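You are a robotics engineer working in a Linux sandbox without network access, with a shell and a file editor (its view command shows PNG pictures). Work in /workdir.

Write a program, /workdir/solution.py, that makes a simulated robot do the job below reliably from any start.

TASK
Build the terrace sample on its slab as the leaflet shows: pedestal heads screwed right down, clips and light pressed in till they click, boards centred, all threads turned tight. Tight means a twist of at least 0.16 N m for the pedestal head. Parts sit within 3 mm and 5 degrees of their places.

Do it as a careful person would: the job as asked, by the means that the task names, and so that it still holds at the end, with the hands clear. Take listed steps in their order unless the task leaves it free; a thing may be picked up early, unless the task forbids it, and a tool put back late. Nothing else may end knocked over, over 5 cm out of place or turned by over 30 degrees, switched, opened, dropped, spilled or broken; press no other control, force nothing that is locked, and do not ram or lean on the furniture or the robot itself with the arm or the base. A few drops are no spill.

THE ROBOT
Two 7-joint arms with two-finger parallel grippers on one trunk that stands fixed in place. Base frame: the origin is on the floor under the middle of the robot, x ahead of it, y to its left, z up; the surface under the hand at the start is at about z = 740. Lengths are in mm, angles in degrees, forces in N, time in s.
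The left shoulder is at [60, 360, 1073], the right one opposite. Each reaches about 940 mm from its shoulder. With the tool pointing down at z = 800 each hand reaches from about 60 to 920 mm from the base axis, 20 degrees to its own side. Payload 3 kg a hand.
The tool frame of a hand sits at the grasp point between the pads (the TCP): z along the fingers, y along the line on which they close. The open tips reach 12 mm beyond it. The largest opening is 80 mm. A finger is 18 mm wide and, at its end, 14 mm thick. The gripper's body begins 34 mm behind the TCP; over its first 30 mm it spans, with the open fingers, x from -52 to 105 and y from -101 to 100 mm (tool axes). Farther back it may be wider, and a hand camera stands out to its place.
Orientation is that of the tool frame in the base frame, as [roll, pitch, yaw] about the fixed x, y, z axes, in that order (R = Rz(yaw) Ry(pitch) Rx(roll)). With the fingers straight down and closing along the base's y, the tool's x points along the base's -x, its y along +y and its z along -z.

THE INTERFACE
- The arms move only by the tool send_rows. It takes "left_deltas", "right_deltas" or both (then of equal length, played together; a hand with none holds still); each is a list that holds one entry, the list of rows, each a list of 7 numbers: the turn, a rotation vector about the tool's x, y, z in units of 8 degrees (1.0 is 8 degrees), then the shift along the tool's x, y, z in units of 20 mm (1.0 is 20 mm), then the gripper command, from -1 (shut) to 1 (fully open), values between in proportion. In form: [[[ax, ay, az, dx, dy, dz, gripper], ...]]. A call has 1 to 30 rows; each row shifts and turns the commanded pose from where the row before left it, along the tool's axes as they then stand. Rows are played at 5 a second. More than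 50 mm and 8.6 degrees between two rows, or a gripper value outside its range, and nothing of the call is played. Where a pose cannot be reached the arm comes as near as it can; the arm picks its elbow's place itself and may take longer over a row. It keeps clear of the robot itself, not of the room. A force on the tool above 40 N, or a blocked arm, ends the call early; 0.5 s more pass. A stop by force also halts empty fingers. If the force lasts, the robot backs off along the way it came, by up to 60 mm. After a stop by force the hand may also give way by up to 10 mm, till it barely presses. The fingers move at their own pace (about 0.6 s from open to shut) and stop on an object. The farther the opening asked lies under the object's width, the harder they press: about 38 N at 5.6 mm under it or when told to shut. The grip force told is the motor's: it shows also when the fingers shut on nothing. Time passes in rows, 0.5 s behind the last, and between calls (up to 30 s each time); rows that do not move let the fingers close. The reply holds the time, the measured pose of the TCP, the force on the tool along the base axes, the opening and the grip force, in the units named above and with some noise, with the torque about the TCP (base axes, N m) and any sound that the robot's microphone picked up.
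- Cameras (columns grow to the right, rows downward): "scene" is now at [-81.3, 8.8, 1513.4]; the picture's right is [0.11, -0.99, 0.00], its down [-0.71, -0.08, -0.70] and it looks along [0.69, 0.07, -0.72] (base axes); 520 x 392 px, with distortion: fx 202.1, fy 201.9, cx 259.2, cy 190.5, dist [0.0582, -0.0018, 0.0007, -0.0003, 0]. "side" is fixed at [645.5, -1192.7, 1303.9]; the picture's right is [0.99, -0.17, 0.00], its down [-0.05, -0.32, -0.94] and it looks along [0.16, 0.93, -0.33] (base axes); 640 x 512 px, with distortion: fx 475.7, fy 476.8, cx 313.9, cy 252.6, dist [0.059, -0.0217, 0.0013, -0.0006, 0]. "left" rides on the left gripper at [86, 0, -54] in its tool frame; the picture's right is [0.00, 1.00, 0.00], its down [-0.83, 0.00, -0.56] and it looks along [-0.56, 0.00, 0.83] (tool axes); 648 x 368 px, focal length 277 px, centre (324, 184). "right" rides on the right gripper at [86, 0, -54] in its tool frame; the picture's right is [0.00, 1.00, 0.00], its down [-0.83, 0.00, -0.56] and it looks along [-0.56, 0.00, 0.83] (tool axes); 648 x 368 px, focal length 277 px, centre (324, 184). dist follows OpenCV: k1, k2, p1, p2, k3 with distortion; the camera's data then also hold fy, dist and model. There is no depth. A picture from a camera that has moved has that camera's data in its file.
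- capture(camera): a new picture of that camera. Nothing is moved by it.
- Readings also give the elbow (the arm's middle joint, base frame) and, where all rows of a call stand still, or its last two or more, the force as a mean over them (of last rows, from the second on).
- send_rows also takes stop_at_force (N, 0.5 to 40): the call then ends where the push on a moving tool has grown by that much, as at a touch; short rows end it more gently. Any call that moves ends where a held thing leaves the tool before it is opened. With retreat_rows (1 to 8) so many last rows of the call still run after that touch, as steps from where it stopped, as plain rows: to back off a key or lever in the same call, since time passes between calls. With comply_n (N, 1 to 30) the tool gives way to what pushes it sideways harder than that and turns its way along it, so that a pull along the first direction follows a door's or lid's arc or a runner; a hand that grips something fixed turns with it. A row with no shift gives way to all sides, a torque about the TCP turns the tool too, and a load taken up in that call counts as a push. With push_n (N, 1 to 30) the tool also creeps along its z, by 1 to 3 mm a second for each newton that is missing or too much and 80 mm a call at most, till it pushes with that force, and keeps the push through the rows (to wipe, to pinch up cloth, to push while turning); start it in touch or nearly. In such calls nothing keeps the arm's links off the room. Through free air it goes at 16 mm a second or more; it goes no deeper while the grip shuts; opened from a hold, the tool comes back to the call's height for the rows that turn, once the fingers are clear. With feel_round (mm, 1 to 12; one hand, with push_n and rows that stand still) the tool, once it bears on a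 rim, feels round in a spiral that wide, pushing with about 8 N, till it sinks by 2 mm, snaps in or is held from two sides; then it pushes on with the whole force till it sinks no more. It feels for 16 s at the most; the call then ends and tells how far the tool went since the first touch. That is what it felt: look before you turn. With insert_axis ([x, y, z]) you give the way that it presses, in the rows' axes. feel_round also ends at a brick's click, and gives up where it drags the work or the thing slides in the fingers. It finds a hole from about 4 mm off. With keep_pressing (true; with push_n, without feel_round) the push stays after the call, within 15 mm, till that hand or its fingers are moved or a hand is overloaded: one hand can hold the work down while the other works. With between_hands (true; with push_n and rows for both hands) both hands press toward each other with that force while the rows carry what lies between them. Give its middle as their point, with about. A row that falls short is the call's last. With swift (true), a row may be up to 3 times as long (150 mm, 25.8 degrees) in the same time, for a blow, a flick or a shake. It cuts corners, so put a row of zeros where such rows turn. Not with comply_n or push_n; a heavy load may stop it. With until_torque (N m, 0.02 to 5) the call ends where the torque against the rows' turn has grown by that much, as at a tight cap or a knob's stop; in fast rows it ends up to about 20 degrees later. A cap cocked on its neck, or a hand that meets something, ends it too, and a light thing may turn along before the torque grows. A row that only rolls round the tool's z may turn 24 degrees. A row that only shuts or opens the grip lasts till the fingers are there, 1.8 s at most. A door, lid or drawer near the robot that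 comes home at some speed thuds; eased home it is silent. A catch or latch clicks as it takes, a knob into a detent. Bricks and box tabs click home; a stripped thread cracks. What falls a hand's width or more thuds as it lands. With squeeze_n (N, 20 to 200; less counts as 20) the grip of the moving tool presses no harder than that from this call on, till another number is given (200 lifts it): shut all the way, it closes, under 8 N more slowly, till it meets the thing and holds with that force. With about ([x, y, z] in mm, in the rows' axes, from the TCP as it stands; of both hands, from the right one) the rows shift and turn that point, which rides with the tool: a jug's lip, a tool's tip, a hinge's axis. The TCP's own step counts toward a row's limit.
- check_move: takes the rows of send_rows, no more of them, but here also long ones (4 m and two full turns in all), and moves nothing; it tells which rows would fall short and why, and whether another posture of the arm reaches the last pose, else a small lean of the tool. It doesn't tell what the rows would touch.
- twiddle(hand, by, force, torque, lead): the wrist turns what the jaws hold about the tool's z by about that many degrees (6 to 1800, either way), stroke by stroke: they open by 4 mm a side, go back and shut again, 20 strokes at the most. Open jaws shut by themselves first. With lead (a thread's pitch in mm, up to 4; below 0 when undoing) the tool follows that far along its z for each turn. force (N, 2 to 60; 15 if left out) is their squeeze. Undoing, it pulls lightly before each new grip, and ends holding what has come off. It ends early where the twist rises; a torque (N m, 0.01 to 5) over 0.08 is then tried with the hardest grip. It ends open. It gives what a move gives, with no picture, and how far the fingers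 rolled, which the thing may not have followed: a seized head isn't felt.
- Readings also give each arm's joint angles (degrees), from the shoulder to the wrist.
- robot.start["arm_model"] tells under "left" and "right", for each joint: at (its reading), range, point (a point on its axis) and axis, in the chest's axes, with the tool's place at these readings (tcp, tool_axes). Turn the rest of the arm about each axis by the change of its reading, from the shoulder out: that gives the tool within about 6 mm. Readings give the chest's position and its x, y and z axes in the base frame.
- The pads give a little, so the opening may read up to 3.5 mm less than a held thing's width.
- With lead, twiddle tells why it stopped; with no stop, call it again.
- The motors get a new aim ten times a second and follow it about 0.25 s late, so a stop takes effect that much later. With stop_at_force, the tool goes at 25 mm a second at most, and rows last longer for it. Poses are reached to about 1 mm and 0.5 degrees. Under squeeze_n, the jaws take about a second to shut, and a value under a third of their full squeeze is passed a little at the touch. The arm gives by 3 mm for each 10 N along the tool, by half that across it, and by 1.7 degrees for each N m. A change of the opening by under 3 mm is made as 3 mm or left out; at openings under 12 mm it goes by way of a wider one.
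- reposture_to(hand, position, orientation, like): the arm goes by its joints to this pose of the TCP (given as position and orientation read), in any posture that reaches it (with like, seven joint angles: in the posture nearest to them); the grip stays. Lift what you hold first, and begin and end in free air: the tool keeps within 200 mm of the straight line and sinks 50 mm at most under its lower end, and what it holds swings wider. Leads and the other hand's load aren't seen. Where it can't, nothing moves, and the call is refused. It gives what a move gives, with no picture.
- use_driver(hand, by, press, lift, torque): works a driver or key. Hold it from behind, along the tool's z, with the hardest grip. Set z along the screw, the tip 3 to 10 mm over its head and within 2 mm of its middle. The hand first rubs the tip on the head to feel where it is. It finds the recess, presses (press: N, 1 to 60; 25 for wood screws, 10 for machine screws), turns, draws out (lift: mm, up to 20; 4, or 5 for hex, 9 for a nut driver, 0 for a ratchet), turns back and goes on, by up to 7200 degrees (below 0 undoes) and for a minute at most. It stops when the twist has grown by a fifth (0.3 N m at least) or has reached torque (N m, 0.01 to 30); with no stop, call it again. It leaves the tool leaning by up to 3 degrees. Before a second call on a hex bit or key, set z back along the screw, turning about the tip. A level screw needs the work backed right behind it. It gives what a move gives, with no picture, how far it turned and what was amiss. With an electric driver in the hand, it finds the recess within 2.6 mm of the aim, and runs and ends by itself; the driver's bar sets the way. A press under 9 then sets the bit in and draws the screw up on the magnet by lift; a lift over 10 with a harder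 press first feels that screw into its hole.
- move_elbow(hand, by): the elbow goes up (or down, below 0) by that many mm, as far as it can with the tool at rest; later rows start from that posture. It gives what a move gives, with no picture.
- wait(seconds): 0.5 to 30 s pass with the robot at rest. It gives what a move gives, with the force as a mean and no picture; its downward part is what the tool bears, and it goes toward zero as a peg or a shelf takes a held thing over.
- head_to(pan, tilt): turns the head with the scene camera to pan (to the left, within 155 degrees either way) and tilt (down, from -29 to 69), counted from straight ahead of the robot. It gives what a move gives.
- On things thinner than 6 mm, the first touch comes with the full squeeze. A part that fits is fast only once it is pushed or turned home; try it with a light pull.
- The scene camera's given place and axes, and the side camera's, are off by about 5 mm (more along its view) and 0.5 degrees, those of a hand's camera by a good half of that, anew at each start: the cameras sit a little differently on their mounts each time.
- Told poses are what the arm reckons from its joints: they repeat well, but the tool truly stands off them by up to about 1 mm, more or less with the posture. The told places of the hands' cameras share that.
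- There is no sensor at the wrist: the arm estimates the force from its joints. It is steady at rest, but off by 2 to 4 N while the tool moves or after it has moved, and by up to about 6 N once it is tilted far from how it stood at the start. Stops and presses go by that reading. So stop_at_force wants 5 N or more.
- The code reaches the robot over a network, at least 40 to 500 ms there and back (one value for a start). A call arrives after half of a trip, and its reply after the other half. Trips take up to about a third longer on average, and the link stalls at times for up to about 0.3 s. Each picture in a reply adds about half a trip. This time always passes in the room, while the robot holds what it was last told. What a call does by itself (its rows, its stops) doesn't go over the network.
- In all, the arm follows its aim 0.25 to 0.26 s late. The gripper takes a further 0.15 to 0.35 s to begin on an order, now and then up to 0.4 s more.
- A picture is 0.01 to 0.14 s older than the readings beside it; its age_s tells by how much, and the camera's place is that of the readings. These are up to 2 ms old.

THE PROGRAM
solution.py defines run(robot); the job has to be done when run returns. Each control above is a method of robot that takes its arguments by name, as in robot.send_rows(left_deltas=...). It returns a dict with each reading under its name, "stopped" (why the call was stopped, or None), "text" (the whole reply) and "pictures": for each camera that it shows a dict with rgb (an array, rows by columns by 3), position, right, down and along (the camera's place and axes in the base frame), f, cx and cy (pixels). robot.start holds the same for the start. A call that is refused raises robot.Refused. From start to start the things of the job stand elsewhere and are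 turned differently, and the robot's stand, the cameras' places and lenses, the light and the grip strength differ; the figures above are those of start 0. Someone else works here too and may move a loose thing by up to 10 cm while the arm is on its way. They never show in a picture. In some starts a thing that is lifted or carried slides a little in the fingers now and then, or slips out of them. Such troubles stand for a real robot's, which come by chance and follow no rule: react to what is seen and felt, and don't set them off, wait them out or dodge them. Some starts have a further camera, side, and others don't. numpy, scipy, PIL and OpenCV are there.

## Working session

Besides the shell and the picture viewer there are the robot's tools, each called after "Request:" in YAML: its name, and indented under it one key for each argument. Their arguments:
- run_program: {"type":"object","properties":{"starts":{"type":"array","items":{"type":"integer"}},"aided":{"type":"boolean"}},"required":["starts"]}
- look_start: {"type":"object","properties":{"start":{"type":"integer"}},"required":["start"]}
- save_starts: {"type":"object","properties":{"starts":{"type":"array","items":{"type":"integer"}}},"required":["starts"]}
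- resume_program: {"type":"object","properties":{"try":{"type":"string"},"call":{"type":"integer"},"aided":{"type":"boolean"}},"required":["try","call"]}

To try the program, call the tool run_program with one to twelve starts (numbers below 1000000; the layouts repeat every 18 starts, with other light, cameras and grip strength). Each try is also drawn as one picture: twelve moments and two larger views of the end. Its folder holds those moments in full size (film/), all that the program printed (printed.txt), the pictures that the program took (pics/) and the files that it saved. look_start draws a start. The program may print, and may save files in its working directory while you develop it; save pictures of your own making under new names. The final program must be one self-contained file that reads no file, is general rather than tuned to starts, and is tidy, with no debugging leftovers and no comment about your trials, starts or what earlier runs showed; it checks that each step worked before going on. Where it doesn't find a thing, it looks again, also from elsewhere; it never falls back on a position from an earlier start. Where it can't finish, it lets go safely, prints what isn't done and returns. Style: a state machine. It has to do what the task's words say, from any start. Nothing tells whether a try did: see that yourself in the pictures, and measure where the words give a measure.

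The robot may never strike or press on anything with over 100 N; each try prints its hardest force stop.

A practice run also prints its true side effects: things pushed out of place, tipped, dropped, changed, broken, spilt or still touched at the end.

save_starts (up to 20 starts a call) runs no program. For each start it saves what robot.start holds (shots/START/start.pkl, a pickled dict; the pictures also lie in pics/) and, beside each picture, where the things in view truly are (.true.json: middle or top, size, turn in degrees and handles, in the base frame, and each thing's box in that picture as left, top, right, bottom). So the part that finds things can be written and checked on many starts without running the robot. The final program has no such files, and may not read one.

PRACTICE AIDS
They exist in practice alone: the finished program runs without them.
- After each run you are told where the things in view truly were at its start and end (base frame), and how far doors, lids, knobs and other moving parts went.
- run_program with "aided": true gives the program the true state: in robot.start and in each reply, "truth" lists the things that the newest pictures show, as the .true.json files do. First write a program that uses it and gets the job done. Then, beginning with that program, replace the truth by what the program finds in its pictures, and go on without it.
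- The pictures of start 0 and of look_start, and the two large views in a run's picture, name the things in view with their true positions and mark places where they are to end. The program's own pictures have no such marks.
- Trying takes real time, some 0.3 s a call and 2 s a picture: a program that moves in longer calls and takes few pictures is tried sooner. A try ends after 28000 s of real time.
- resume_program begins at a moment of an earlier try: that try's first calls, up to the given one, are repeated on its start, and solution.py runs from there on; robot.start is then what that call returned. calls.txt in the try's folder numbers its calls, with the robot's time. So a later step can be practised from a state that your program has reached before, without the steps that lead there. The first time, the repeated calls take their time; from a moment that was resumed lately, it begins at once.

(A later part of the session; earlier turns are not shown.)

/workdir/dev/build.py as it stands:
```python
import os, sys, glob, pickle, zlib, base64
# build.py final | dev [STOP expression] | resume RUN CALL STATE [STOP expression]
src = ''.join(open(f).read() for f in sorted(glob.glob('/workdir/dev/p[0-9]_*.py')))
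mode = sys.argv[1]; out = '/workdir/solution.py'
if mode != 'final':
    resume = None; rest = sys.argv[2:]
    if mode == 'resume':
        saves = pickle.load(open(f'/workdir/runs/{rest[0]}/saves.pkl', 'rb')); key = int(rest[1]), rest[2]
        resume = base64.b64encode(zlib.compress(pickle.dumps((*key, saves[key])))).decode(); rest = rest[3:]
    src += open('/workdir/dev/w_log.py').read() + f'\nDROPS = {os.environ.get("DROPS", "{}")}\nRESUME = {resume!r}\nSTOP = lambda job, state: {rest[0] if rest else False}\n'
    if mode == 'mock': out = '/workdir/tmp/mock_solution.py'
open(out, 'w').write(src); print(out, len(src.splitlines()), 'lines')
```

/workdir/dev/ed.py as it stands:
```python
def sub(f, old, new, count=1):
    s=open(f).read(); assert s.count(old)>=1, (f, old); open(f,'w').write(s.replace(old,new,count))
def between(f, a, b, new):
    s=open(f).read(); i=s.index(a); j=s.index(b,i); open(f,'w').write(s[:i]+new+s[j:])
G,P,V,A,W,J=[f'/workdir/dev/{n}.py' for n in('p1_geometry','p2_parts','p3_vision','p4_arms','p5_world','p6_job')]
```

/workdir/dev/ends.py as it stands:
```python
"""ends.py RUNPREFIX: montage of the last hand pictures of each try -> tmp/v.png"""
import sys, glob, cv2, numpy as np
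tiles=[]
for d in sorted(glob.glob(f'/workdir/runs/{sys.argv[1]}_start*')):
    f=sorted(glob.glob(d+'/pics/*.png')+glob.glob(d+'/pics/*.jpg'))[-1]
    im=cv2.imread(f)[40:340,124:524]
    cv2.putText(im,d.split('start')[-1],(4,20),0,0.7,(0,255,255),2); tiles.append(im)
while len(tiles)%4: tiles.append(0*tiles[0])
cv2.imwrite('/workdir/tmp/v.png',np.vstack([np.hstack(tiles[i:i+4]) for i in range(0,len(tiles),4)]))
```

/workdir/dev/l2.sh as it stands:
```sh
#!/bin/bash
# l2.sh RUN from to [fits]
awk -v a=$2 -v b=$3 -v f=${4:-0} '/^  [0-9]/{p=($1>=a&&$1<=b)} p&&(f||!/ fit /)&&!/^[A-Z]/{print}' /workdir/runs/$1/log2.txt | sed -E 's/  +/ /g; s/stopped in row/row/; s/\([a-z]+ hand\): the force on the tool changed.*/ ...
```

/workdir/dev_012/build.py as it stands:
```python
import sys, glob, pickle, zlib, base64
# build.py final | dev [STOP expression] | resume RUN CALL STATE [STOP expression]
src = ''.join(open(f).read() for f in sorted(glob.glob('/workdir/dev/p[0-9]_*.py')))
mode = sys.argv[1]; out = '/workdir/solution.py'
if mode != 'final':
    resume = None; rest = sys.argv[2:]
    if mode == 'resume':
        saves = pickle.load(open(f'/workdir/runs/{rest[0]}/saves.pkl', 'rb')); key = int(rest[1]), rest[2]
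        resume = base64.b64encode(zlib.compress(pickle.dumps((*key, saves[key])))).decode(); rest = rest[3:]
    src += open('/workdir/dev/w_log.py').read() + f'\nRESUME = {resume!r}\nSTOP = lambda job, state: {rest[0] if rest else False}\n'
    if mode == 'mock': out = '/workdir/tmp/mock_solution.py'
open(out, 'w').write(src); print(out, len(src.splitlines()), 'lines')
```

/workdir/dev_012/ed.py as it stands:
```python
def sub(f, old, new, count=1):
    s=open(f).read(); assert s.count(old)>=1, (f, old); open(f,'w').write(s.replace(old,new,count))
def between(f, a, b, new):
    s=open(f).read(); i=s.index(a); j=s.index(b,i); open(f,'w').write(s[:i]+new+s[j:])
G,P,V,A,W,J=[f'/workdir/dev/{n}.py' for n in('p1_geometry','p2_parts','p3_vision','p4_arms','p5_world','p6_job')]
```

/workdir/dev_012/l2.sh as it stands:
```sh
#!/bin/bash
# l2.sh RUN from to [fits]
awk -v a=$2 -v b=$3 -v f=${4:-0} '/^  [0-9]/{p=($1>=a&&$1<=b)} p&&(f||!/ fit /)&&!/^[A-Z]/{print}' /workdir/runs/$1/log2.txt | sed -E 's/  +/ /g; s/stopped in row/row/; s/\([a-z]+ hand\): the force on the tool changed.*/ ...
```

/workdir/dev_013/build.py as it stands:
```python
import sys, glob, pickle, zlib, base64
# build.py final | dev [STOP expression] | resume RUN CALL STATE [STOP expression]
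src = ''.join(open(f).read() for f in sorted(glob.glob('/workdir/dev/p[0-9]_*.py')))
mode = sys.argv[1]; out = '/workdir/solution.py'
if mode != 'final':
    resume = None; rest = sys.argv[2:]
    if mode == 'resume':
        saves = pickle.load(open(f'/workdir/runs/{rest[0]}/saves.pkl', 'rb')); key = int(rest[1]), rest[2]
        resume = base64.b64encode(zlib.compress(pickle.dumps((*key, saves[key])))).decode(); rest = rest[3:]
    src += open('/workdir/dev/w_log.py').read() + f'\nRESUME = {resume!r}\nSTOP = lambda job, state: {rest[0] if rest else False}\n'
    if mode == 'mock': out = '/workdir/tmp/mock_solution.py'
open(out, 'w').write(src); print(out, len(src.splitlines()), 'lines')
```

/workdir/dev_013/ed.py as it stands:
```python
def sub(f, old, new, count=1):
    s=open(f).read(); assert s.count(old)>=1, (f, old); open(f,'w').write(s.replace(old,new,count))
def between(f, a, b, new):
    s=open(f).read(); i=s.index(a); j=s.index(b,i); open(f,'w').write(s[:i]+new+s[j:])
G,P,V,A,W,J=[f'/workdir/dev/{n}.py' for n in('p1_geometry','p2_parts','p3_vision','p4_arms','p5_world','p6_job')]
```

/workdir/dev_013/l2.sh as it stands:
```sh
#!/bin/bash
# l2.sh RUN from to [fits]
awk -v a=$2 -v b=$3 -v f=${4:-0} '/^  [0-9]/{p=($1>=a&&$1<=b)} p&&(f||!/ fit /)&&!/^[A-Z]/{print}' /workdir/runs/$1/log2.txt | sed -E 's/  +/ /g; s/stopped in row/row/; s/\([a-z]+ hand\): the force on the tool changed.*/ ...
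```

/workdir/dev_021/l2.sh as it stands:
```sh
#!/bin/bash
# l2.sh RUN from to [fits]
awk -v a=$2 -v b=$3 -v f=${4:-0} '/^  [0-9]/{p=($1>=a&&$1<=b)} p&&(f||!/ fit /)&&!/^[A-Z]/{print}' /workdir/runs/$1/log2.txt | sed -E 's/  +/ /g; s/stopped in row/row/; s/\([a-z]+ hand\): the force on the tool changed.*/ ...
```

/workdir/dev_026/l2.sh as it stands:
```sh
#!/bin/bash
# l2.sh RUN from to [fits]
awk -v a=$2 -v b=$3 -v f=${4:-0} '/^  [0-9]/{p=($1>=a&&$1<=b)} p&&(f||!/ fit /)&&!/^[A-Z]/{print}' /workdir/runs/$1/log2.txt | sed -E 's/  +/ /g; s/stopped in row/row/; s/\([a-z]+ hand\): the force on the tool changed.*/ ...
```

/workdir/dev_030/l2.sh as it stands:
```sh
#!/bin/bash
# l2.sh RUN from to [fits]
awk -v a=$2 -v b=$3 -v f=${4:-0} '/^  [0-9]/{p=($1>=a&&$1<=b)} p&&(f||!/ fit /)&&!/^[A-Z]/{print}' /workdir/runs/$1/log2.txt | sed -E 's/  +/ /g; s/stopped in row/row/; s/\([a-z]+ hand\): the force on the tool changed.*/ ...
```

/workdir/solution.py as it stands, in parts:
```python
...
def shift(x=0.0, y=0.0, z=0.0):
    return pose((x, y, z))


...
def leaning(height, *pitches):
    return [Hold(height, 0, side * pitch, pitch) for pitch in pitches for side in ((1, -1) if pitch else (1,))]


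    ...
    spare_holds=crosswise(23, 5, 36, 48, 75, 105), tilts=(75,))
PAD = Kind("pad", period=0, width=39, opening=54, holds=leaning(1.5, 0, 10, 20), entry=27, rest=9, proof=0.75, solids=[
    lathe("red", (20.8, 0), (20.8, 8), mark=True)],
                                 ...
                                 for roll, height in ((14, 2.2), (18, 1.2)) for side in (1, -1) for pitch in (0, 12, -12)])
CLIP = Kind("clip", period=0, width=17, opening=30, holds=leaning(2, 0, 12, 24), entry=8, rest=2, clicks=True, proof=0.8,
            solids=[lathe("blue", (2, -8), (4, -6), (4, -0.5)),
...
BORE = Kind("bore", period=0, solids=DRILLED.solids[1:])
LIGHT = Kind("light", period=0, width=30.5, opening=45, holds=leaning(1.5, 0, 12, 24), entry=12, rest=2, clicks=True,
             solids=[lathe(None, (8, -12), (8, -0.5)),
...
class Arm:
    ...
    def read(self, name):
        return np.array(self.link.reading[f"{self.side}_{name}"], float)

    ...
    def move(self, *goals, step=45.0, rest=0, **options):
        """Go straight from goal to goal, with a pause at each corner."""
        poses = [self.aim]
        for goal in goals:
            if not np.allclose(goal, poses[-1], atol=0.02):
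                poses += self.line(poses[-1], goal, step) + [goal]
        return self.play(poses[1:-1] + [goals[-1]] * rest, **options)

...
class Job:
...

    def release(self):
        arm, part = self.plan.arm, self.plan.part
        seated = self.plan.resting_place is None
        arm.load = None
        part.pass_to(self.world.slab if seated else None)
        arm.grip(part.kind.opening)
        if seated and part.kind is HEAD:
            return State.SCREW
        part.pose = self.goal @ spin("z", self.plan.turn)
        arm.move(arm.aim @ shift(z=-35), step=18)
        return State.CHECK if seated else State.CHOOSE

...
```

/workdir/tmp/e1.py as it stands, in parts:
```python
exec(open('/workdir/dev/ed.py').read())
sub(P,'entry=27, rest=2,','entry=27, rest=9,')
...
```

```bash
cd /workdir && f() { dev/l2.sh $1 $2 $3 | sed -E 's/ J\[[^]]*\]//' | cut -c1-135; echo; }; f 038_start209 201 212; f 038_start115 215 218; f 038_start115 487 502; f 038_start205 569 581; grep -h "passed its limit" runs/0{13,14,15,22,26,38}_*/log2.txt | awk '{print $2}' | sort | uniq -c
```

```text
 201 GRASP t392.9 r n1 [695.9, -277.6, 770.4] [-179.9, -0.3, -120.2] F[-0.3, -0.4, 1.0] Tz-0.03 w53.9 
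 202 GRASP t394.3 r n4 [696.6, -276.2, 754.0] [-179.9, -0.3, -120.2] F[-0.4, -0.1, 1.7] Tz0.02 w53.9 
 203 GRASP t395.7 r n1 [696.6, -276.2, 754.1] [-179.9, -0.3, -120.2] F[-0.2, -0.2, 1.7] Tz0.02 w38.9 
 204 GRASP t397.1 r n4 [696.2, -276.0, 774.2] [-179.9, -0.3, -120.2] F[0.1, -0.4, -0.5] Tz-0.13 w38.9 
 205 CARRY t401.0 r n16 [692.5, 51.1, 839.6] [-179.6, -0.4, -94.1] F[-0.4, 1.4, 0.5] Tz-0.01 w38.5 
 207 LOWER t402.0 r n1 [692.0, 50.1, 832.4] [-179.6, -0.4, -94.1] F[-0.7, 0.4, 0.7] Tz0.12 w38.5 
 208 LOWER t403.2 r n3 [692.5, 49.8, 805.0] [-179.6, -0.4, -94.1] F[0.1, -0.6, 0.6] Tz0.14 w38.5 
 209 LOWER t406.4 r n13 [691.6, 51.3, 769.1] [-179.6, -0.4, -94.1] F[-0.6, -0.2, 4.6] Tz0.16 w38.5 
 210 RELEASE t407.6 r n1 [691.0, 50.8, 768.1] [-179.9, -0.4, -94.0] F[0.0, -0.6, 1.0] Tz0.04 w53.5 ['row 1 (right hand): the force on t
 212 RECOVER t410.6 r n4 [691.6, 50.3, 817.6] [-179.9, -0.4, -94.0] F[0.0, -1.7, 1.4] Tz-0.16 w53.5 

 215 GRASP t441.4 l n6 [683.1, 75.6, 782.8] [179.8, 0.3, 158.0] F[-0.9, 1.1, 1.2] Tz0.05 w53.5 
 216 GRASP t442.3 l n1 [683.0, 75.6, 782.4] [179.8, 0.3, 158.0] F[-0.9, 1.2, 1.1] Tz0.04 w53.5 
 217 GRASP t444.0 l n4 [681.4, 74.2, 767.5] [179.9, 0.2, 158.0] F[-0.6, -0.1, -0.4] Tz0.11 w53.5 ['row 4 (left hand): the force on the 

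 487 LOWER t856.8 l n3 [616.3, 83.6, 901.5] [179.9, 0.3, 83.8] F[0.0, 0.8, 0.0] Tz0.11 w57.7 
 488 LOWER t858.1 l n3 [616.3, 83.5, 875.0] [179.9, 0.3, 83.8] F[-1.9, 2.0, -2.4] Tz0.02 w57.7 
 489 LOWER t860.2 l n8 [616.0, 84.1, 859.8] [179.8, 0.5, 83.6] F[0.4, 0.9, -0.9] Tz0.08 w57.7 ['row 7 TOUCH
 490 LOWER t863.1 l n11 [616.2, 84.2, 858.8] [179.8, 0.6, 83.9] F[0.0, 0.9, -0.2] Tz0.11 w57.7 
 491 LOWER t864.4 l n3 [616.0, 84.1, 858.3] [179.8, 0.5, 83.7] F[-0.2, 1.5, 1.5] Tz0.09 w57.7 ['row 3 TOUCH
 492 LOWER t866.1 l n5 [616.4, 83.5, 881.1] [179.8, 0.6, 83.8] F[-1.2, 0.9, -3.3] Tz0.06 w57.7 
 494 RECOVER t869.6 l n6 [616.4, 83.0, 911.6] [179.8, 0.6, 83.8] F[0.3, -0.2, -2.5] Tz0.05 w57.7 
 495 CARRY t870.7 l n2 [696.2, 82.4, 912.2] [179.7, 0.7, 83.8] F[-1.8, -0.6, -0.4] Tz0.03 w57.7 
 496 CARRY t872.0 l n3 [695.9, 74.4, 925.6] [179.8, 0.6, 83.8] F[-1.8, 1.6, -1.1] Tz0.08 w57.7 
 498 LOWER t873.7 l n3 [615.6, 84.0, 901.4] [179.9, -1.8, 83.8] F[-2.2, 0.0, 0.3] Tz0.16 w57.7 
 499 LOWER t875.0 l n3 [616.2, 83.3, 875.1] [179.9, -1.8, 83.9] F[-0.9, 0.1, 0.0] Tz0.15 w57.7 
 500 LOWER t877.2 l n8 [615.7, 84.5, 853.5] [179.9, -2.1, 83.8] F[-2.8, 1.0, 3.3] Tz0.23 w57.7 
 501 RELEASE t878.9 l n1 [615.6, 84.5, 853.5] [179.8, -2.0, 83.8] F[-1.5, 1.1, 0.6] Tz0.23 w63.7 
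 502 RELEASE t880.1 l n2 [615.2, 83.1, 886.4] [179.8, -2.0, 83.8] F[-1.5, 1.6, -0.1] Tz-0.09 w63.7 

 569 LOWER t1212.5 r n4 [683.5, 73.6, 920.5] [-179.9, 0.9, -126.2] F[-1.9, 0.0, 2.7] Tz-0.04 w30.3 
 570 LOWER t1214.1 r n3 [683.0, 73.7, 892.5] [180.0, 0.8, -126.2] F[0.1, -0.8, 0.5] Tz0.06 w30.3 
 571 LOWER t1216.6 r n8 [683.1, 74.1, 876.9] [180.0, 0.8, -126.2] F[-0.7, -0.2, 1.3] Tz-0.1 w30.3 ['row 7 TOUCH
 572 LOWER t1219.8 r n11 [683.6, 74.7, 876.9] [-179.9, 0.9, -126.3] F[1.6, 0.4, 2.9] Tz-0.06 w30.3 
 573 LOWER t1221.4 r n3 [683.6, 74.7, 876.9] [-179.9, 0.8, -126.3] F[0.3, 0.6, 1.5] Tz-0.05 w30.3 ['row 3 TOUCH
 574 LOWER t1223.4 r n5 [682.7, 74.6, 897.9] [-179.9, 0.9, -126.3] F[-0.4, 0.7, 0.3] Tz-0.16 w30.3 
 576 RECOVER t1227.6 r n6 [683.0, 74.4, 927.6] [-179.9, 0.8, -126.3] F[-0.8, 0.9, -1.0] Tz-0.07 w30.3 
 577 CARRY t1229.2 r n3 [682.8, 74.2, 942.0] [-179.9, 0.8, -126.3] F[0.2, -0.1, 0.6] Tz-0.33 w30.3 
 579 CARRY t1235.7 r n5 [602.6, 18.1, 985.0] [179.9, 0.0, -145.0] F[-1.5, 0.9, 2.1] Tz-0.13 w30.3 
 581 LOWER t1238.5 r n4 [681.1, 72.8, 924.5] [179.9, 0.9, -126.7] F[0.0, 0.6, 0.2] Tz-0.02 w0.0 ['row 4 (right hand): the held thing le

      2 GRASP
      1 LOWER
      3 RELEASE
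```

```bash
cd /workdir && python3 - <<'E'
exec(open('/workdir/dev/ed.py').read())
sub(J,'''    def release(self):
        arm, part = self.plan.arm, self.plan.part
        seated = self.plan.resting_place is None
        arm.load = None
''','''    def release(self):
        """Stop pressing, so that the hand doesn't sink as it opens, and let go."""
        arm, part = self.plan.arm, self.plan.part
        seated = self.plan.resting_place is None
        arm.move(shift(z=max(0.0, (arm.pose - arm.aim)[2, 3] - 0.3)) @ arm.aim)
        arm.load = None
''')
sub(P,'holds=leaning(1.5, 0, 10, 20)','holds=leaning(2, 0, 10, 20)')
sub(P,'holds=leaning(1.5, 0, 12, 24)','holds=leaning(2, 0, 12, 24)')
E
rm -rf dev_039; cp -r dev dev_039; python3 dev/build.py final && awk 'length>124{print FILENAME": "FNR": "length}' solution.py; python3 -c "import solution" && cp solution.py solution_039.py; sed -n '/    def move(self/,/def approach/p' solution.py
```

```text
/workdir/solution.py 1829 lines
    def move(self, *goals, step=45.0, rest=0, **options):
        """Go straight from goal to goal, with a pause at each corner."""
        poses = [self.aim]
        for goal in goals:
            if not np.allclose(goal, poses[-1], atol=0.02):
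                poses += self.line(poses[-1], goal, step) + [goal]
        return self.play(poses[1:-1] + [goals[-1]] * rest, **options)

    def approach(self, near, goal, step):
```

Request:
run_program:
  starts: [210,211,212,213,214,215,216,217,225,228]

```text
start 210: the program ran to its end; ended at 1112 s after 598 calls; force stops 0; side effects: none; picture: runs/039_start210/film.png
truly, at the start (base frame, mm): pedestal slab middle [708.0, 80.0, 766.0], turned -90.0 degrees; joist pad middle [710.0, -301.0, 744.0], turned -92.0 degrees; joist pad middle [673.0, -395.0, 744.0], turned -59.0 degrees; joist pad middle [796.0, -289.0, 744.0], turned -81.0 degrees; joist pad middle [814.0, -389.0, 744.0], turned -103.0 degrees; aluminium joist middle [837.0, 334.0, 752.0], turned 1.0 degrees; aluminium joist middle [898.0, -222.0, 752.0], turned 10.0 degrees; reeded teak board middle [586.0, 417.0, 750.0], turned -95.0 degrees; drilled teak board middle [759.0, 401.0, 750.0], turned -87.0 degrees; reeded teak board middle [675.0, 380.0, 750.0], turned -90.0 degrees; pedestal head middle [710.0, -113.0, 766.0], turned -86.0 degrees; pedestal head middle [711.0, -185.0, 766.0], turned -92.0 degrees; pedestal head middle [783.0, -132.0, 766.0], turned -84.0 degrees; pedestal head middle [819.0, -222.0, 766.0], turned -90.0 degrees; board clip middle [594.0, -143.0, 754.0], turned -94.0 degrees; board clip middle [590.0, -191.0, 754.0], turned -94.0 degrees
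truly, at the end (base frame, mm): pedestal slab middle [691.0, 79.0, 766.0], turned -91.0 degrees; joist pad middle [600.0, 1.0, 807.0], turned -63.0 degrees; joist pad middle [776.0, -3.0, 807.0], turned -30.0 degrees; joist pad middle [780.0, 156.0, 807.0], turned -36.0 degrees; joist pad middle [604.0, 160.0, 807.0], turned -58.0 degrees; aluminium joist middle [692.0, 158.0, 823.0], turned 89.0 degrees; aluminium joist middle [688.0, 0.0, 823.0], turned -91.0 degrees; reeded teak board middle [623.0, 81.0, 846.0], turned -91.0 degrees; drilled teak board middle [689.0, 79.0, 846.0], turned -91.0 degrees; reeded teak board middle [755.0, 78.0, 846.0], turned -91.0 degrees; pedestal head middle [780.0, 157.0, 804.0], turned -23.0 degrees; pedestal head middle [777.0, -3.0, 804.0], turned -50.0 degrees; pedestal head middle [604.0, 161.0, 804.0], turned -56.0 degrees; pedestal head middle [601.0, 1.0, 804.0], turned -48.0 degrees; marker light middle [689.0, 79.0, 858.0], turned -64.0 degrees; clip holder middle [612.0, -225.0, 746.0], turned -94.0 degrees
SIGHT: the head isn't where it was
SIGHT: the fingers have no room at the joist

start 211: the program ran to its end; ended at 937 s after 567 calls; force stops 0; side effects: none; picture: runs/039_start211/film.png
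truly, at the start (base frame, mm): pedestal slab middle [734.0, 69.0, 766.0], turned -84.0 degrees; joist pad middle [712.0, -292.0, 744.0], turned -94.0 degrees; joist pad middle [656.0, -385.0, 744.0], turned -123.0 degrees; joist pad middle [775.0, -284.0, 744.0], turned -89.0 degrees; joist pad middle [777.0, -356.0, 744.0], turned -112.0 degrees; aluminium joist middle [878.0, 374.0, 752.0], turned 0.0 degrees; aluminium joist middle [877.0, -267.0, 752.0], turned 16.0 degrees; reeded teak board middle [595.0, 398.0, 750.0], turned -85.0 degrees; drilled teak board middle [804.0, 363.0, 750.0], turned -95.0 degrees; reeded teak board middle [709.0, 402.0, 750.0], turned -94.0 degrees; pedestal head middle [717.0, -144.0, 766.0], turned -91.0 degrees; pedestal head middle [693.0, -219.0, 766.0], turned -92.0 degrees; pedestal head middle [788.0, -140.0, 766.0], turned -89.0 degrees; pedestal head middle [785.0, -213.0, 766.0], turned -90.0 degrees; board clip middle [580.0, -142.0, 754.0], turned -91.0 degrees; board clip middle [579.0, -190.0, 754.0], turned -91.0 degrees
truly, at the end (base frame, mm): pedestal slab middle [716.0, 72.0, 766.0], turned -84.0 degrees; joist pad middle [621.0, 142.0, 807.0], turned -58.0 degrees; joist pad middle [811.0, 1.0, 807.0], turned -68.0 degrees; joist pad middle [636.0, -16.0, 807.0], turned -76.0 degrees; aluminium joist middle [707.0, 151.0, 823.0], turned 96.0 degrees; aluminium joist middle [723.0, -7.0, 823.0], turned -84.0 degrees; reeded teak board middle [780.0, 79.0, 846.0], turned -84.0 degrees; drilled teak board middle [715.0, 73.0, 846.0], turned -84.0 degrees; reeded teak board middle [650.0, 66.0, 846.0], turned -85.0 degrees; pedestal head middle [812.0, 1.0, 804.0], turned -53.0 degrees; pedestal head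 middle [637.0, -16.0, 804.0], turned -58.0 degrees; pedestal head middle [621.0, 143.0, 804.0], turned -49.0 degrees; marker light middle [715.0, 73.0, 858.0], turned -73.0 degrees; clip holder middle [602.0, -223.0, 746.0], turned -91.0 degrees

start 212: the program ran to its end; ended at 851 s after 473 calls; force stops 4, the hardest at 51 N; side effects: none; picture: runs/039_start212/film.png
truly, at the start (base frame, mm): pedestal slab middle [742.0, 54.0, 766.0], turned -92.0 degrees; joist pad middle [696.0, -280.0, 744.0], turned -87.0 degrees; joist pad middle [646.0, -391.0, 744.0], turned -86.0 degrees; joist pad middle [784.0, -299.0, 744.0], turned -87.0 degrees; joist pad middle [815.0, -406.0, 744.0], turned -98.0 degrees; aluminium joist middle [837.0, 335.0, 752.0], turned -1.0 degrees; aluminium joist middle [888.0, -250.0, 752.0], turned -11.0 degrees; reeded teak board middle [577.0, 396.0, 750.0], turned -90.0 degrees; drilled teak board middle [765.0, 371.0, 750.0], turned -92.0 degrees; reeded teak board middle [653.0, 341.0, 750.0], turned -90.0 degrees; pedestal head middle [706.0, -137.0, 766.0], turned -75.0 degrees; pedestal head middle [693.0, -213.0, 766.0], turned -94.0 degrees; pedestal head middle [790.0, -130.0, 766.0], turned -99.0 degrees; pedestal head middle [777.0, -219.0, 766.0], turned -81.0 degrees; board clip middle [554.0, -138.0, 754.0], turned -80.0 degrees; board clip middle [562.0, -185.0, 754.0], turned -80.0 degrees
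truly, at the end (base frame, mm): pedestal slab middle [686.0, 54.0, 766.0], turned -93.0 degrees; joist pad middle [777.0, 130.0, 807.0], turned -45.0 degrees; joist pad middle [602.0, 139.0, 807.0], turned -45.0 degrees; joist pad middle [594.0, -21.0, 807.0], turned -60.0 degrees; joist pad middle [769.0, -30.0, 807.0], turned -70.0 degrees; aluminium joist middle [689.0, 135.0, 823.0], turned 87.0 degrees; aluminium joist middle [623.0, -202.0, 764.0], turned -106.0 degrees; reeded teak board middle [577.0, 396.0, 750.0], turned -90.0 degrees; drilled teak board middle [765.0, 371.0, 750.0], turned -92.0 degrees; reeded teak board middle [653.0, 341.0, 750.0], turned -90.0 degrees; pedestal head middle [777.0, 130.0, 804.0], turned -52.0 degrees; pedestal head middle [601.0, 138.0, 804.0], turned -53.0 degrees; pedestal head middle [594.0, -22.0, 804.0], turned -83.0 degrees; pedestal head middle [770.0, -30.0, 804.0], turned -58.0 degrees; board clip middle [689.0, 135.0, 837.0], turned -54.0 degrees; board clip middle [560.0, -184.0, 778.0], turned -82.0 degrees
PRESS: the right arm was stopped: stopped in row 1 (right hand): the force on the tool passed its limit at 40 N (the readings are from after the stop); the commanded pose is now the measured one
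CARRY: the slab can't be made out
LOWER: the right arm was stopped: stopped in row 3 (right hand): the force on the tool passed its limit at 40 N (the readings are from after the stop); the commanded pose is now the measured one
LOWER: the right arm was stopped: stopped in row 3 (right hand): the force on the tool passed its limit at 48 N (the readings are from after the stop); the commanded pose is now the measured one
LOWER: the right arm was stopped: stopped in row 2 (right hand): the force on the tool passed its limit at 51 N (the readings are from after the stop); the commanded pose is now the measured one
Not done: clip, board, board, drilled board, light

start 213: the program ran to its end; ended at 1019 s after 595 calls; force stops 0; side effects: none; picture: runs/039_start213/film.png
truly, at the start (base frame, mm): pedestal slab middle [748.0, 60.0, 766.0], turned -87.0 degrees; joist pad middle [697.0, -296.0, 744.0], turned -113.0 degrees; joist pad middle [680.0, -396.0, 744.0], turned -116.0 degrees; joist pad middle [796.0, -280.0, 744.0], turned -91.0 degrees; joist pad middle [783.0, -348.0, 744.0], turned -54.0 degrees; aluminium joist middle [865.0, 399.0, 752.0], turned 8.0 degrees; aluminium joist middle [884.0, -267.0, 752.0], turned 12.0 degrees; reeded teak board middle [583.0, 390.0, 750.0], turned -87.0 degrees; drilled teak board middle [772.0, 367.0, 750.0], turned -95.0 degrees; reeded teak board middle [676.0, 385.0, 750.0], turned -85.0 degrees; pedestal head middle [710.0, -131.0, 766.0], turned -79.0 degrees; pedestal head middle [705.0, -222.0, 766.0], turned -98.0 degrees; pedestal head middle [786.0, -125.0, 766.0], turned -90.0 degrees; pedestal head middle [791.0, -213.0, 766.0], turned -93.0 degrees; board clip middle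 [564.0, -120.0, 754.0], turned -89.0 degrees; board clip middle [565.0, -168.0, 754.0], turned -89.0 degrees
truly, at the end (base frame, mm): pedestal slab middle [729.0, 62.0, 766.0], turned -88.0 degrees; joist pad middle [637.0, 138.0, 807.0], turned -80.0 degrees; joist pad middle [813.0, 145.0, 807.0], turned -84.0 degrees; joist pad middle [819.0, -14.0, 807.0], turned -73.0 degrees; joist pad middle [643.0, -21.0, 807.0], turned -22.0 degrees; aluminium joist middle [725.0, 141.0, 823.0], turned 92.0 degrees; aluminium joist middle [731.0, -17.0, 823.0], turned -88.0 degrees; reeded teak board middle [662.0, 60.0, 846.0], turned -88.0 degrees; drilled teak board middle [727.0, 63.0, 846.0], turned -88.0 degrees; reeded teak board middle [793.0, 64.0, 846.0], turned -88.0 degrees; pedestal head middle [638.0, 139.0, 804.0], turned -47.0 degrees; pedestal head middle [644.0, -21.0, 804.0], turned -70.0 degrees; pedestal head middle [820.0, -14.0, 804.0], turned -67.0 degrees; board clip middle [725.0, 141.0, 837.0], turned -71.0 degrees; board clip middle [731.0, -17.0, 837.0], turned -72.0 degrees; board clip middle [797.0, -15.0, 837.0], turned -75.0 degrees
CARRY: the joist left the fingers

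start 214: the program ran to its end; ended at 974 s after 588 calls; force stops 1, the hardest at 54 N; side effects: none; picture: runs/039_start214/film.png
truly, at the start (base frame, mm): pedestal slab middle [739.0, 55.0, 766.0], turned -88.0 degrees; joist pad middle [702.0, -295.0, 744.0], turned -92.0 degrees; joist pad middle [695.0, -390.0, 744.0], turned -111.0 degrees; joist pad middle [762.0, -289.0, 744.0], turned -77.0 degrees; joist pad middle [781.0, -399.0, 744.0], turned -77.0 degrees; aluminium joist middle [864.0, 410.0, 752.0], turned 5.0 degrees; aluminium joist middle [849.0, -255.0, 752.0], turned -1.0 degrees; reeded teak board middle [589.0, 402.0, 750.0], turned -98.0 degrees; drilled teak board middle [758.0, 333.0, 750.0], turned -92.0 degrees; reeded teak board middle [680.0, 365.0, 750.0], turned -90.0 degrees; pedestal head middle [702.0, -130.0, 766.0], turned -90.0 degrees; pedestal head middle [702.0, -213.0, 766.0], turned -90.0 degrees; pedestal head middle [772.0, -137.0, 766.0], turned -88.0 degrees; pedestal head middle [782.0, -215.0, 766.0], turned -91.0 degrees; board clip middle [585.0, -151.0, 754.0], turned -99.0 degrees; board clip middle [578.0, -198.0, 754.0], turned -99.0 degrees
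truly, at the end (base frame, mm): pedestal slab middle [718.0, 54.0, 766.0], turned -90.0 degrees; joist pad middle [629.0, -26.0, 807.0], turned -77.0 degrees; joist pad middle [630.0, 133.0, 807.0], turned -66.0 degrees; joist pad middle [805.0, 134.0, 807.0], turned -47.0 degrees; joist pad middle [805.0, -26.0, 807.0], turned -47.0 degrees; aluminium joist middle [717.0, 133.0, 823.0], turned 90.0 degrees; aluminium joist middle [717.0, -25.0, 823.0], turned -90.0 degrees; reeded teak board middle [782.0, 53.0, 846.0], turned -90.0 degrees; drilled teak board middle [716.0, 53.0, 846.0], turned -90.0 degrees; reeded teak board middle [650.0, 55.0, 846.0], turned -90.0 degrees; pedestal head middle [806.0, 134.0, 804.0], turned -78.0 degrees; pedestal head middle [806.0, -26.0, 804.0], turned -61.0 degrees; pedestal head middle [630.0, -26.0, 804.0], turned -39.0 degrees; pedestal head middle [630.0, 134.0, 804.0], turned -45.0 degrees; marker light middle [716.0, 53.0, 858.0], turned -69.0 degrees; clip holder middle [597.0, -234.0, 746.0], turned -99.0 degrees
SIGHT: the head isn't where it was
LOWER: the pad doesn't go into its place
PRESS: the left arm was stopped: stopped in row 1 (left hand): the force on the tool passed its limit at 54 N (the readings are from after the stop); the commanded pose is now the measured one

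start 215: the program ran to its end; ended at 1015 s after 579 calls; force stops 2, the hardest at 40 N; side effects: none; picture: runs/039_start215/film.png
truly, at the start (base frame, mm): pedestal slab middle [746.0, 76.0, 766.0], turned -94.0 degrees; joist pad middle [714.0, -293.0, 744.0], turned -90.0 degrees; joist pad middle [706.0, -363.0, 744.0], turned -105.0 degrees; joist pad middle [790.0, -288.0, 744.0], turned -87.0 degrees; joist pad middle [869.0, -357.0, 744.0], turned -69.0 degrees; aluminium joist middle [861.0, 377.0, 752.0], turned 3.0 degrees; aluminium joist middle [859.0, -211.0, 752.0], turned -5.0 degrees; reeded teak board middle [591.0, 408.0, 750.0], turned -93.0 degrees; drilled teak board middle [769.0, 378.0, 750.0], turned -88.0 degrees; reeded teak board middle [680.0, 365.0, 750.0], turned -90.0 degrees; pedestal head middle [638.0, -120.0, 766.0], turned -95.0 degrees; pedestal head middle [701.0, -218.0, 766.0], turned -77.0 degrees; pedestal head middle [781.0, -130.0, 766.0], turned -104.0 degrees; pedestal head middle [785.0, -213.0, 766.0], turned -90.0 degrees; board clip middle [576.0, -190.0, 754.0], turned -91.0 degrees; board clip middle [575.0, -238.0, 754.0], turned -91.0 degrees
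truly, at the end (base frame, mm): pedestal slab middle [726.0, 70.0, 766.0], turned -97.0 degrees; joist pad middle [803.0, -18.0, 807.0], turned -82.0 degrees; joist pad middle [629.0, 2.0, 807.0], turned -71.0 degrees; joist pad middle [822.0, 140.0, 807.0], turned -48.0 degrees; joist pad middle [647.0, 159.0, 807.0], turned 30.0 degrees; aluminium joist middle [734.0, 149.0, 823.0], turned 83.0 degrees; aluminium joist middle [716.0, -8.0, 823.0], turned -97.0 degrees; reeded teak board middle [659.0, 77.0, 846.0], turned -96.0 degrees; drilled teak board middle [724.0, 71.0, 846.0], turned -96.0 degrees; reeded teak board middle [790.0, 63.0, 846.0], turned -97.0 degrees; pedestal head middle [822.0, 140.0, 804.0], turned -53.0 degrees; pedestal head middle [647.0, 160.0, 804.0], turned -30.0 degrees; pedestal head middle [629.0, 1.0, 804.0], turned -84.0 degrees; pedestal head middle [804.0, -19.0, 804.0], turned -53.0 degrees; marker light middle [724.0, 71.0, 858.0], turned -52.0 degrees; clip holder middle [598.0, -270.0, 746.0], turned -91.0 degrees
GRASP: the jaws didn't close on the pad
SIGHT: the pad isn't where it was
RELEASE: the left arm was stopped: stopped in row 1 (left hand): the force on the tool passed its limit at 40 N (the readings are from after the stop); the commanded pose is now the measured one
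RELEASE: the left arm was stopped: stopped in row 1 (left hand): the force on the tool passed its limit at 40 N (the readings are from after the stop); the commanded pose is now the measured one

start 216: the program ran to its end; ended at 964 s after 538 calls; force stops 0; side effects: none; picture: runs/039_start216/film.png
truly, at the start (base frame, mm): pedestal slab middle [715.0, 59.0, 766.0], turned -94.0 degrees; joist pad middle [710.0, -287.0, 744.0], turned -82.0 degrees; joist pad middle [723.0, -404.0, 744.0], turned -89.0 degrees; joist pad middle [784.0, -301.0, 744.0], turned -86.0 degrees; joist pad middle [799.0, -401.0, 744.0], turned -116.0 degrees; aluminium joist middle [851.0, 347.0, 752.0], turned 4.0 degrees; aluminium joist middle [893.0, -253.0, 752.0], turned 15.0 degrees; reeded teak board middle [590.0, 362.0, 750.0], turned -90.0 degrees; drilled teak board middle [772.0, 385.0, 750.0], turned -88.0 degrees; reeded teak board middle [682.0, 361.0, 750.0], turned -96.0 degrees; pedestal head middle [704.0, -135.0, 766.0], turned -83.0 degrees; pedestal head middle [703.0, -211.0, 766.0], turned -85.0 degrees; pedestal head middle [791.0, -140.0, 766.0], turned -85.0 degrees; pedestal head middle [785.0, -213.0, 766.0], turned -90.0 degrees; board clip middle [563.0, -150.0, 754.0], turned -80.0 degrees; board clip middle [571.0, -197.0, 754.0], turned -80.0 degrees
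truly, at the end (base frame, mm): pedestal slab middle [689.0, 59.0, 766.0], turned -95.0 degrees; joist pad middle [784.0, 131.0, 807.0], turned -42.0 degrees; joist pad middle [770.0, -29.0, 807.0], turned -65.0 degrees; joist pad middle [594.0, -12.0, 807.0], turned -61.0 degrees; joist pad middle [609.0, 147.0, 807.0], turned -62.0 degrees; aluminium joist middle [696.0, 139.0, 823.0], turned 85.0 degrees; aluminium joist middle [681.0, -20.0, 823.0], turned -96.0 degrees; reeded teak board middle [755.0, 53.0, 846.0], turned -95.0 degrees; drilled teak board middle [689.0, 59.0, 846.0], turned -95.0 degrees; reeded teak board middle [622.0, 66.0, 846.0], turned -95.0 degrees; pedestal head middle [784.0, 131.0, 804.0], turned -40.0 degrees; pedestal head middle [609.0, 147.0, 804.0], turned -30.0 degrees; pedestal head middle [594.0, -12.0, 804.0], turned -60.0 degrees; pedestal head middle [770.0, -28.0, 804.0], turned -68.0 degrees; board clip middle [747.0, -26.0, 837.0], turned -85.0 degrees; board clip middle [762.0, 132.0, 837.0], turned -40.0 degrees

start 217: the program ran to its end; ended at 1108 s after 580 calls; force stops 1, the hardest at 40 N; side effects: none; picture: runs/039_start217/film.png
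truly, at the start (base frame, mm): pedestal slab middle [718.0, 64.0, 766.0], turned -92.0 degrees; joist pad middle [705.0, -290.0, 744.0], turned -90.0 degrees; joist pad middle [709.0, -371.0, 744.0], turned -94.0 degrees; joist pad middle [767.0, -300.0, 744.0], turned -90.0 degrees; joist pad middle [799.0, -408.0, 744.0], turned -88.0 degrees; aluminium joist middle [852.0, 325.0, 752.0], turned -3.0 degrees; aluminium joist middle [895.0, -266.0, 752.0], turned -13.0 degrees; reeded teak board middle [601.0, 379.0, 750.0], turned -88.0 degrees; drilled teak board middle [779.0, 372.0, 750.0], turned -92.0 degrees; reeded teak board middle [686.0, 390.0, 750.0], turned -90.0 degrees; pedestal head middle [714.0, -133.0, 766.0], turned -92.0 degrees; pedestal head middle [710.0, -219.0, 766.0], turned -88.0 degrees; pedestal head middle [790.0, -140.0, 766.0], turned -95.0 degrees; pedestal head middle [785.0, -213.0, 766.0], turned -90.0 degrees; board clip middle [589.0, -177.0, 754.0], turned -102.0 degrees; board clip middle [579.0, -224.0, 754.0], turned -102.0 degrees
truly, at the end (base frame, mm): pedestal slab middle [699.0, 63.0, 766.0], turned -94.0 degrees; joist pad middle [791.0, 136.0, 807.0], turned -43.0 degrees; joist pad middle [616.0, 148.0, 807.0], turned -54.0 degrees; joist pad middle [605.0, -11.0, 807.0], turned -64.0 degrees; joist pad middle [780.0, -23.0, 807.0], turned -63.0 degrees; aluminium joist middle [703.0, 142.0, 823.0], turned 86.0 degrees; aluminium joist middle [693.0, -16.0, 823.0], turned -94.0 degrees; reeded teak board middle [763.0, 59.0, 846.0], turned -94.0 degrees; drilled teak board middle [698.0, 62.0, 846.0], turned -94.0 degrees; reeded teak board middle [632.0, 67.0, 846.0], turned -94.0 degrees; pedestal head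 middle [792.0, 136.0, 804.0], turned -81.0 degrees; pedestal head middle [616.0, 149.0, 804.0], turned -47.0 degrees; pedestal head middle [605.0, -11.0, 804.0], turned -73.0 degrees; pedestal head middle [781.0, -23.0, 804.0], turned -64.0 degrees; board clip middle [769.0, 138.0, 837.0], turned -76.0 degrees; board clip middle [703.0, 142.0, 837.0], turned -60.0 degrees
RELEASE: the right arm was stopped: stopped in row 1 (right hand): the force on the tool passed its limit at 40 N (the readings are from after the stop); the commanded pose is now the measured one

start 225: the program ran to its end; ended at 898 s after 562 calls; force stops 1, the hardest at 40 N; side effects: none; picture: runs/039_start225/film.png
truly, at the start (base frame, mm): pedestal slab middle [716.0, 63.0, 766.0], turned -98.0 degrees; joist pad middle [698.0, -282.0, 744.0], turned -91.0 degrees; joist pad middle [642.0, -376.0, 744.0], turned -79.0 degrees; joist pad middle [768.0, -291.0, 744.0], turned -100.0 degrees; joist pad middle [725.0, -383.0, 744.0], turned -104.0 degrees; aluminium joist middle [842.0, 392.0, 752.0], turned 2.0 degrees; aluminium joist middle [876.0, -261.0, 752.0], turned 10.0 degrees; reeded teak board middle [568.0, 372.0, 750.0], turned -92.0 degrees; drilled teak board middle [766.0, 364.0, 750.0], turned -90.0 degrees; reeded teak board middle [660.0, 359.0, 750.0], turned -95.0 degrees; pedestal head middle [715.0, -144.0, 766.0], turned -90.0 degrees; pedestal head middle [693.0, -217.0, 766.0], turned -95.0 degrees; pedestal head middle [794.0, -133.0, 766.0], turned -87.0 degrees; pedestal head middle [769.0, -219.0, 766.0], turned -85.0 degrees; board clip middle [566.0, -148.0, 754.0], turned -86.0 degrees; board clip middle [569.0, -196.0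, 754.0], turned -86.0 degrees
truly, at the end (base frame, mm): pedestal slab middle [697.0, 64.0, 766.0], turned -98.0 degrees; joist pad middle [621.0, 156.0, 807.0], turned -54.0 degrees; joist pad middle [598.0, -3.0, 807.0], turned -42.0 degrees; joist pad middle [795.0, 129.0, 807.0], turned -64.0 degrees; joist pad middle [771.0, -29.0, 807.0], turned -67.0 degrees; aluminium joist middle [709.0, 142.0, 823.0], turned 81.0 degrees; aluminium joist middle [685.0, -16.0, 823.0], turned -98.0 degrees; reeded teak board middle [762.0, 54.0, 846.0], turned -99.0 degrees; drilled teak board middle [697.0, 63.0, 846.0], turned -99.0 degrees; reeded teak board middle [632.0, 73.0, 846.0], turned -99.0 degrees; pedestal head middle [796.0, 130.0, 804.0], turned -69.0 degrees; pedestal head middle [622.0, 156.0, 804.0], turned -44.0 degrees; pedestal head middle [598.0, -3.0, 804.0], turned -83.0 degrees; pedestal head middle [772.0, -29.0, 804.0], turned -42.0 degrees; marker light middle [697.0, 63.0, 858.0], turned -65.0 degrees; clip holder middle [595.0, -227.0, 746.0], turned -86.0 degrees
LOWER: the right arm was stopped: stopped in row 13 (right hand): the force on the tool passed its limit at 40 N (the readings are from after the stop); the commanded pose is now the measured one

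start 228: the program ran to its end; ended at 942 s after 565 calls; force stops 0; side effects: none; picture: runs/039_start228/film.png
truly, at the start (base frame, mm): pedestal slab middle [708.0, 80.0, 766.0], turned -90.0 degrees; joist pad middle [710.0, -301.0, 744.0], turned -92.0 degrees; joist pad middle [673.0, -395.0, 744.0], turned -59.0 degrees; joist pad middle [796.0, -290.0, 744.0], turned -81.0 degrees; joist pad middle [814.0, -389.0, 744.0], turned -103.0 degrees; aluminium joist middle [837.0, 334.0, 752.0], turned 1.0 degrees; aluminium joist middle [898.0, -222.0, 752.0], turned 10.0 degrees; reeded teak board middle [586.0, 417.0, 750.0], turned -95.0 degrees; drilled teak board middle [759.0, 401.0, 750.0], turned -87.0 degrees; reeded teak board middle [675.0, 379.0, 750.0], turned -90.0 degrees; pedestal head middle [710.0, -113.0, 766.0], turned -86.0 degrees; pedestal head middle [711.0, -186.0, 766.0], turned -92.0 degrees; pedestal head middle [783.0, -133.0, 766.0], turned -84.0 degrees; pedestal head middle [819.0, -222.0, 766.0], turned -90.0 degrees; board clip middle [594.0, -143.0, 754.0], turned -94.0 degrees; board clip middle [590.0, -191.0, 754.0], turned -94.0 degrees
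truly, at the end (base frame, mm): pedestal slab middle [689.0, 79.0, 766.0], turned -91.0 degrees; joist pad middle [599.0, 0.0, 807.0], turned -63.0 degrees; joist pad middle [775.0, -2.0, 807.0], turned -29.0 degrees; joist pad middle [777.0, 157.0, 807.0], turned -36.0 degrees; joist pad middle [601.0, 159.0, 807.0], turned -59.0 degrees; aluminium joist middle [689.0, 158.0, 823.0], turned 89.0 degrees; aluminium joist middle [687.0, 0.0, 823.0], turned -91.0 degrees; reeded teak board middle [622.0, 79.0, 846.0], turned -90.0 degrees; drilled teak board middle [688.0, 79.0, 846.0], turned -91.0 degrees; reeded teak board middle [753.0, 77.0, 846.0], turned -91.0 degrees; pedestal head middle [776.0, -2.0, 804.0], turned -73.0 degrees; pedestal head middle [602.0, 160.0, 804.0], turned -55.0 degrees; pedestal head middle [600.0, 0.0, 804.0], turned -46.0 degrees; board clip middle [753.0, -1.0, 837.0], turned -81.0 degrees; board clip middle [623.0, 159.0, 837.0], turned -65.0 degrees; marker light middle [688.0, 79.0, 858.0], turned -66.0 degrees
```

```bash
cd /workdir && ls && python3 dev/ends.py 039 && ls tries 2>/dev/null | tail -20; wc -l dev/*.py
```

```text
dev
dev_012
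dev_013
dev_021
dev_026
dev_030
dev_039
pics
runs
shots
solution.py
solution_036.py
solution_039.py
start0
tmp
    17 dev/audit.py
    12 dev/build.py
    14 dev/dbg.py
    13 dev/e1.py
    34 dev/e2.py
    28 dev/e3.py
    19 dev/e4.py
    18 dev/e5.py
    19 dev/e6.py
    56 dev/e7.py
    68 dev/e8.py
     5 dev/ed.py
     9 dev/ends.py
    25 dev/fallen_test.py
    17 dev/geo.py
    23 dev/jobload.py
    63 dev/lib0.py
    72 dev/lib1.py
   105 dev/mock.py
    11 dev/mont.py
    86 dev/p1_geometry.py
   223 dev/p2_parts.py
   305 dev/p3_vision.py
   197 dev/p4_arms.py
   267 dev/p5_world.py
   751 dev/p6_job.py
    18 dev/replay.py
     7 dev/show.py
    82 dev/vis0.py
   137 dev/w_log.py
  2701 total
```

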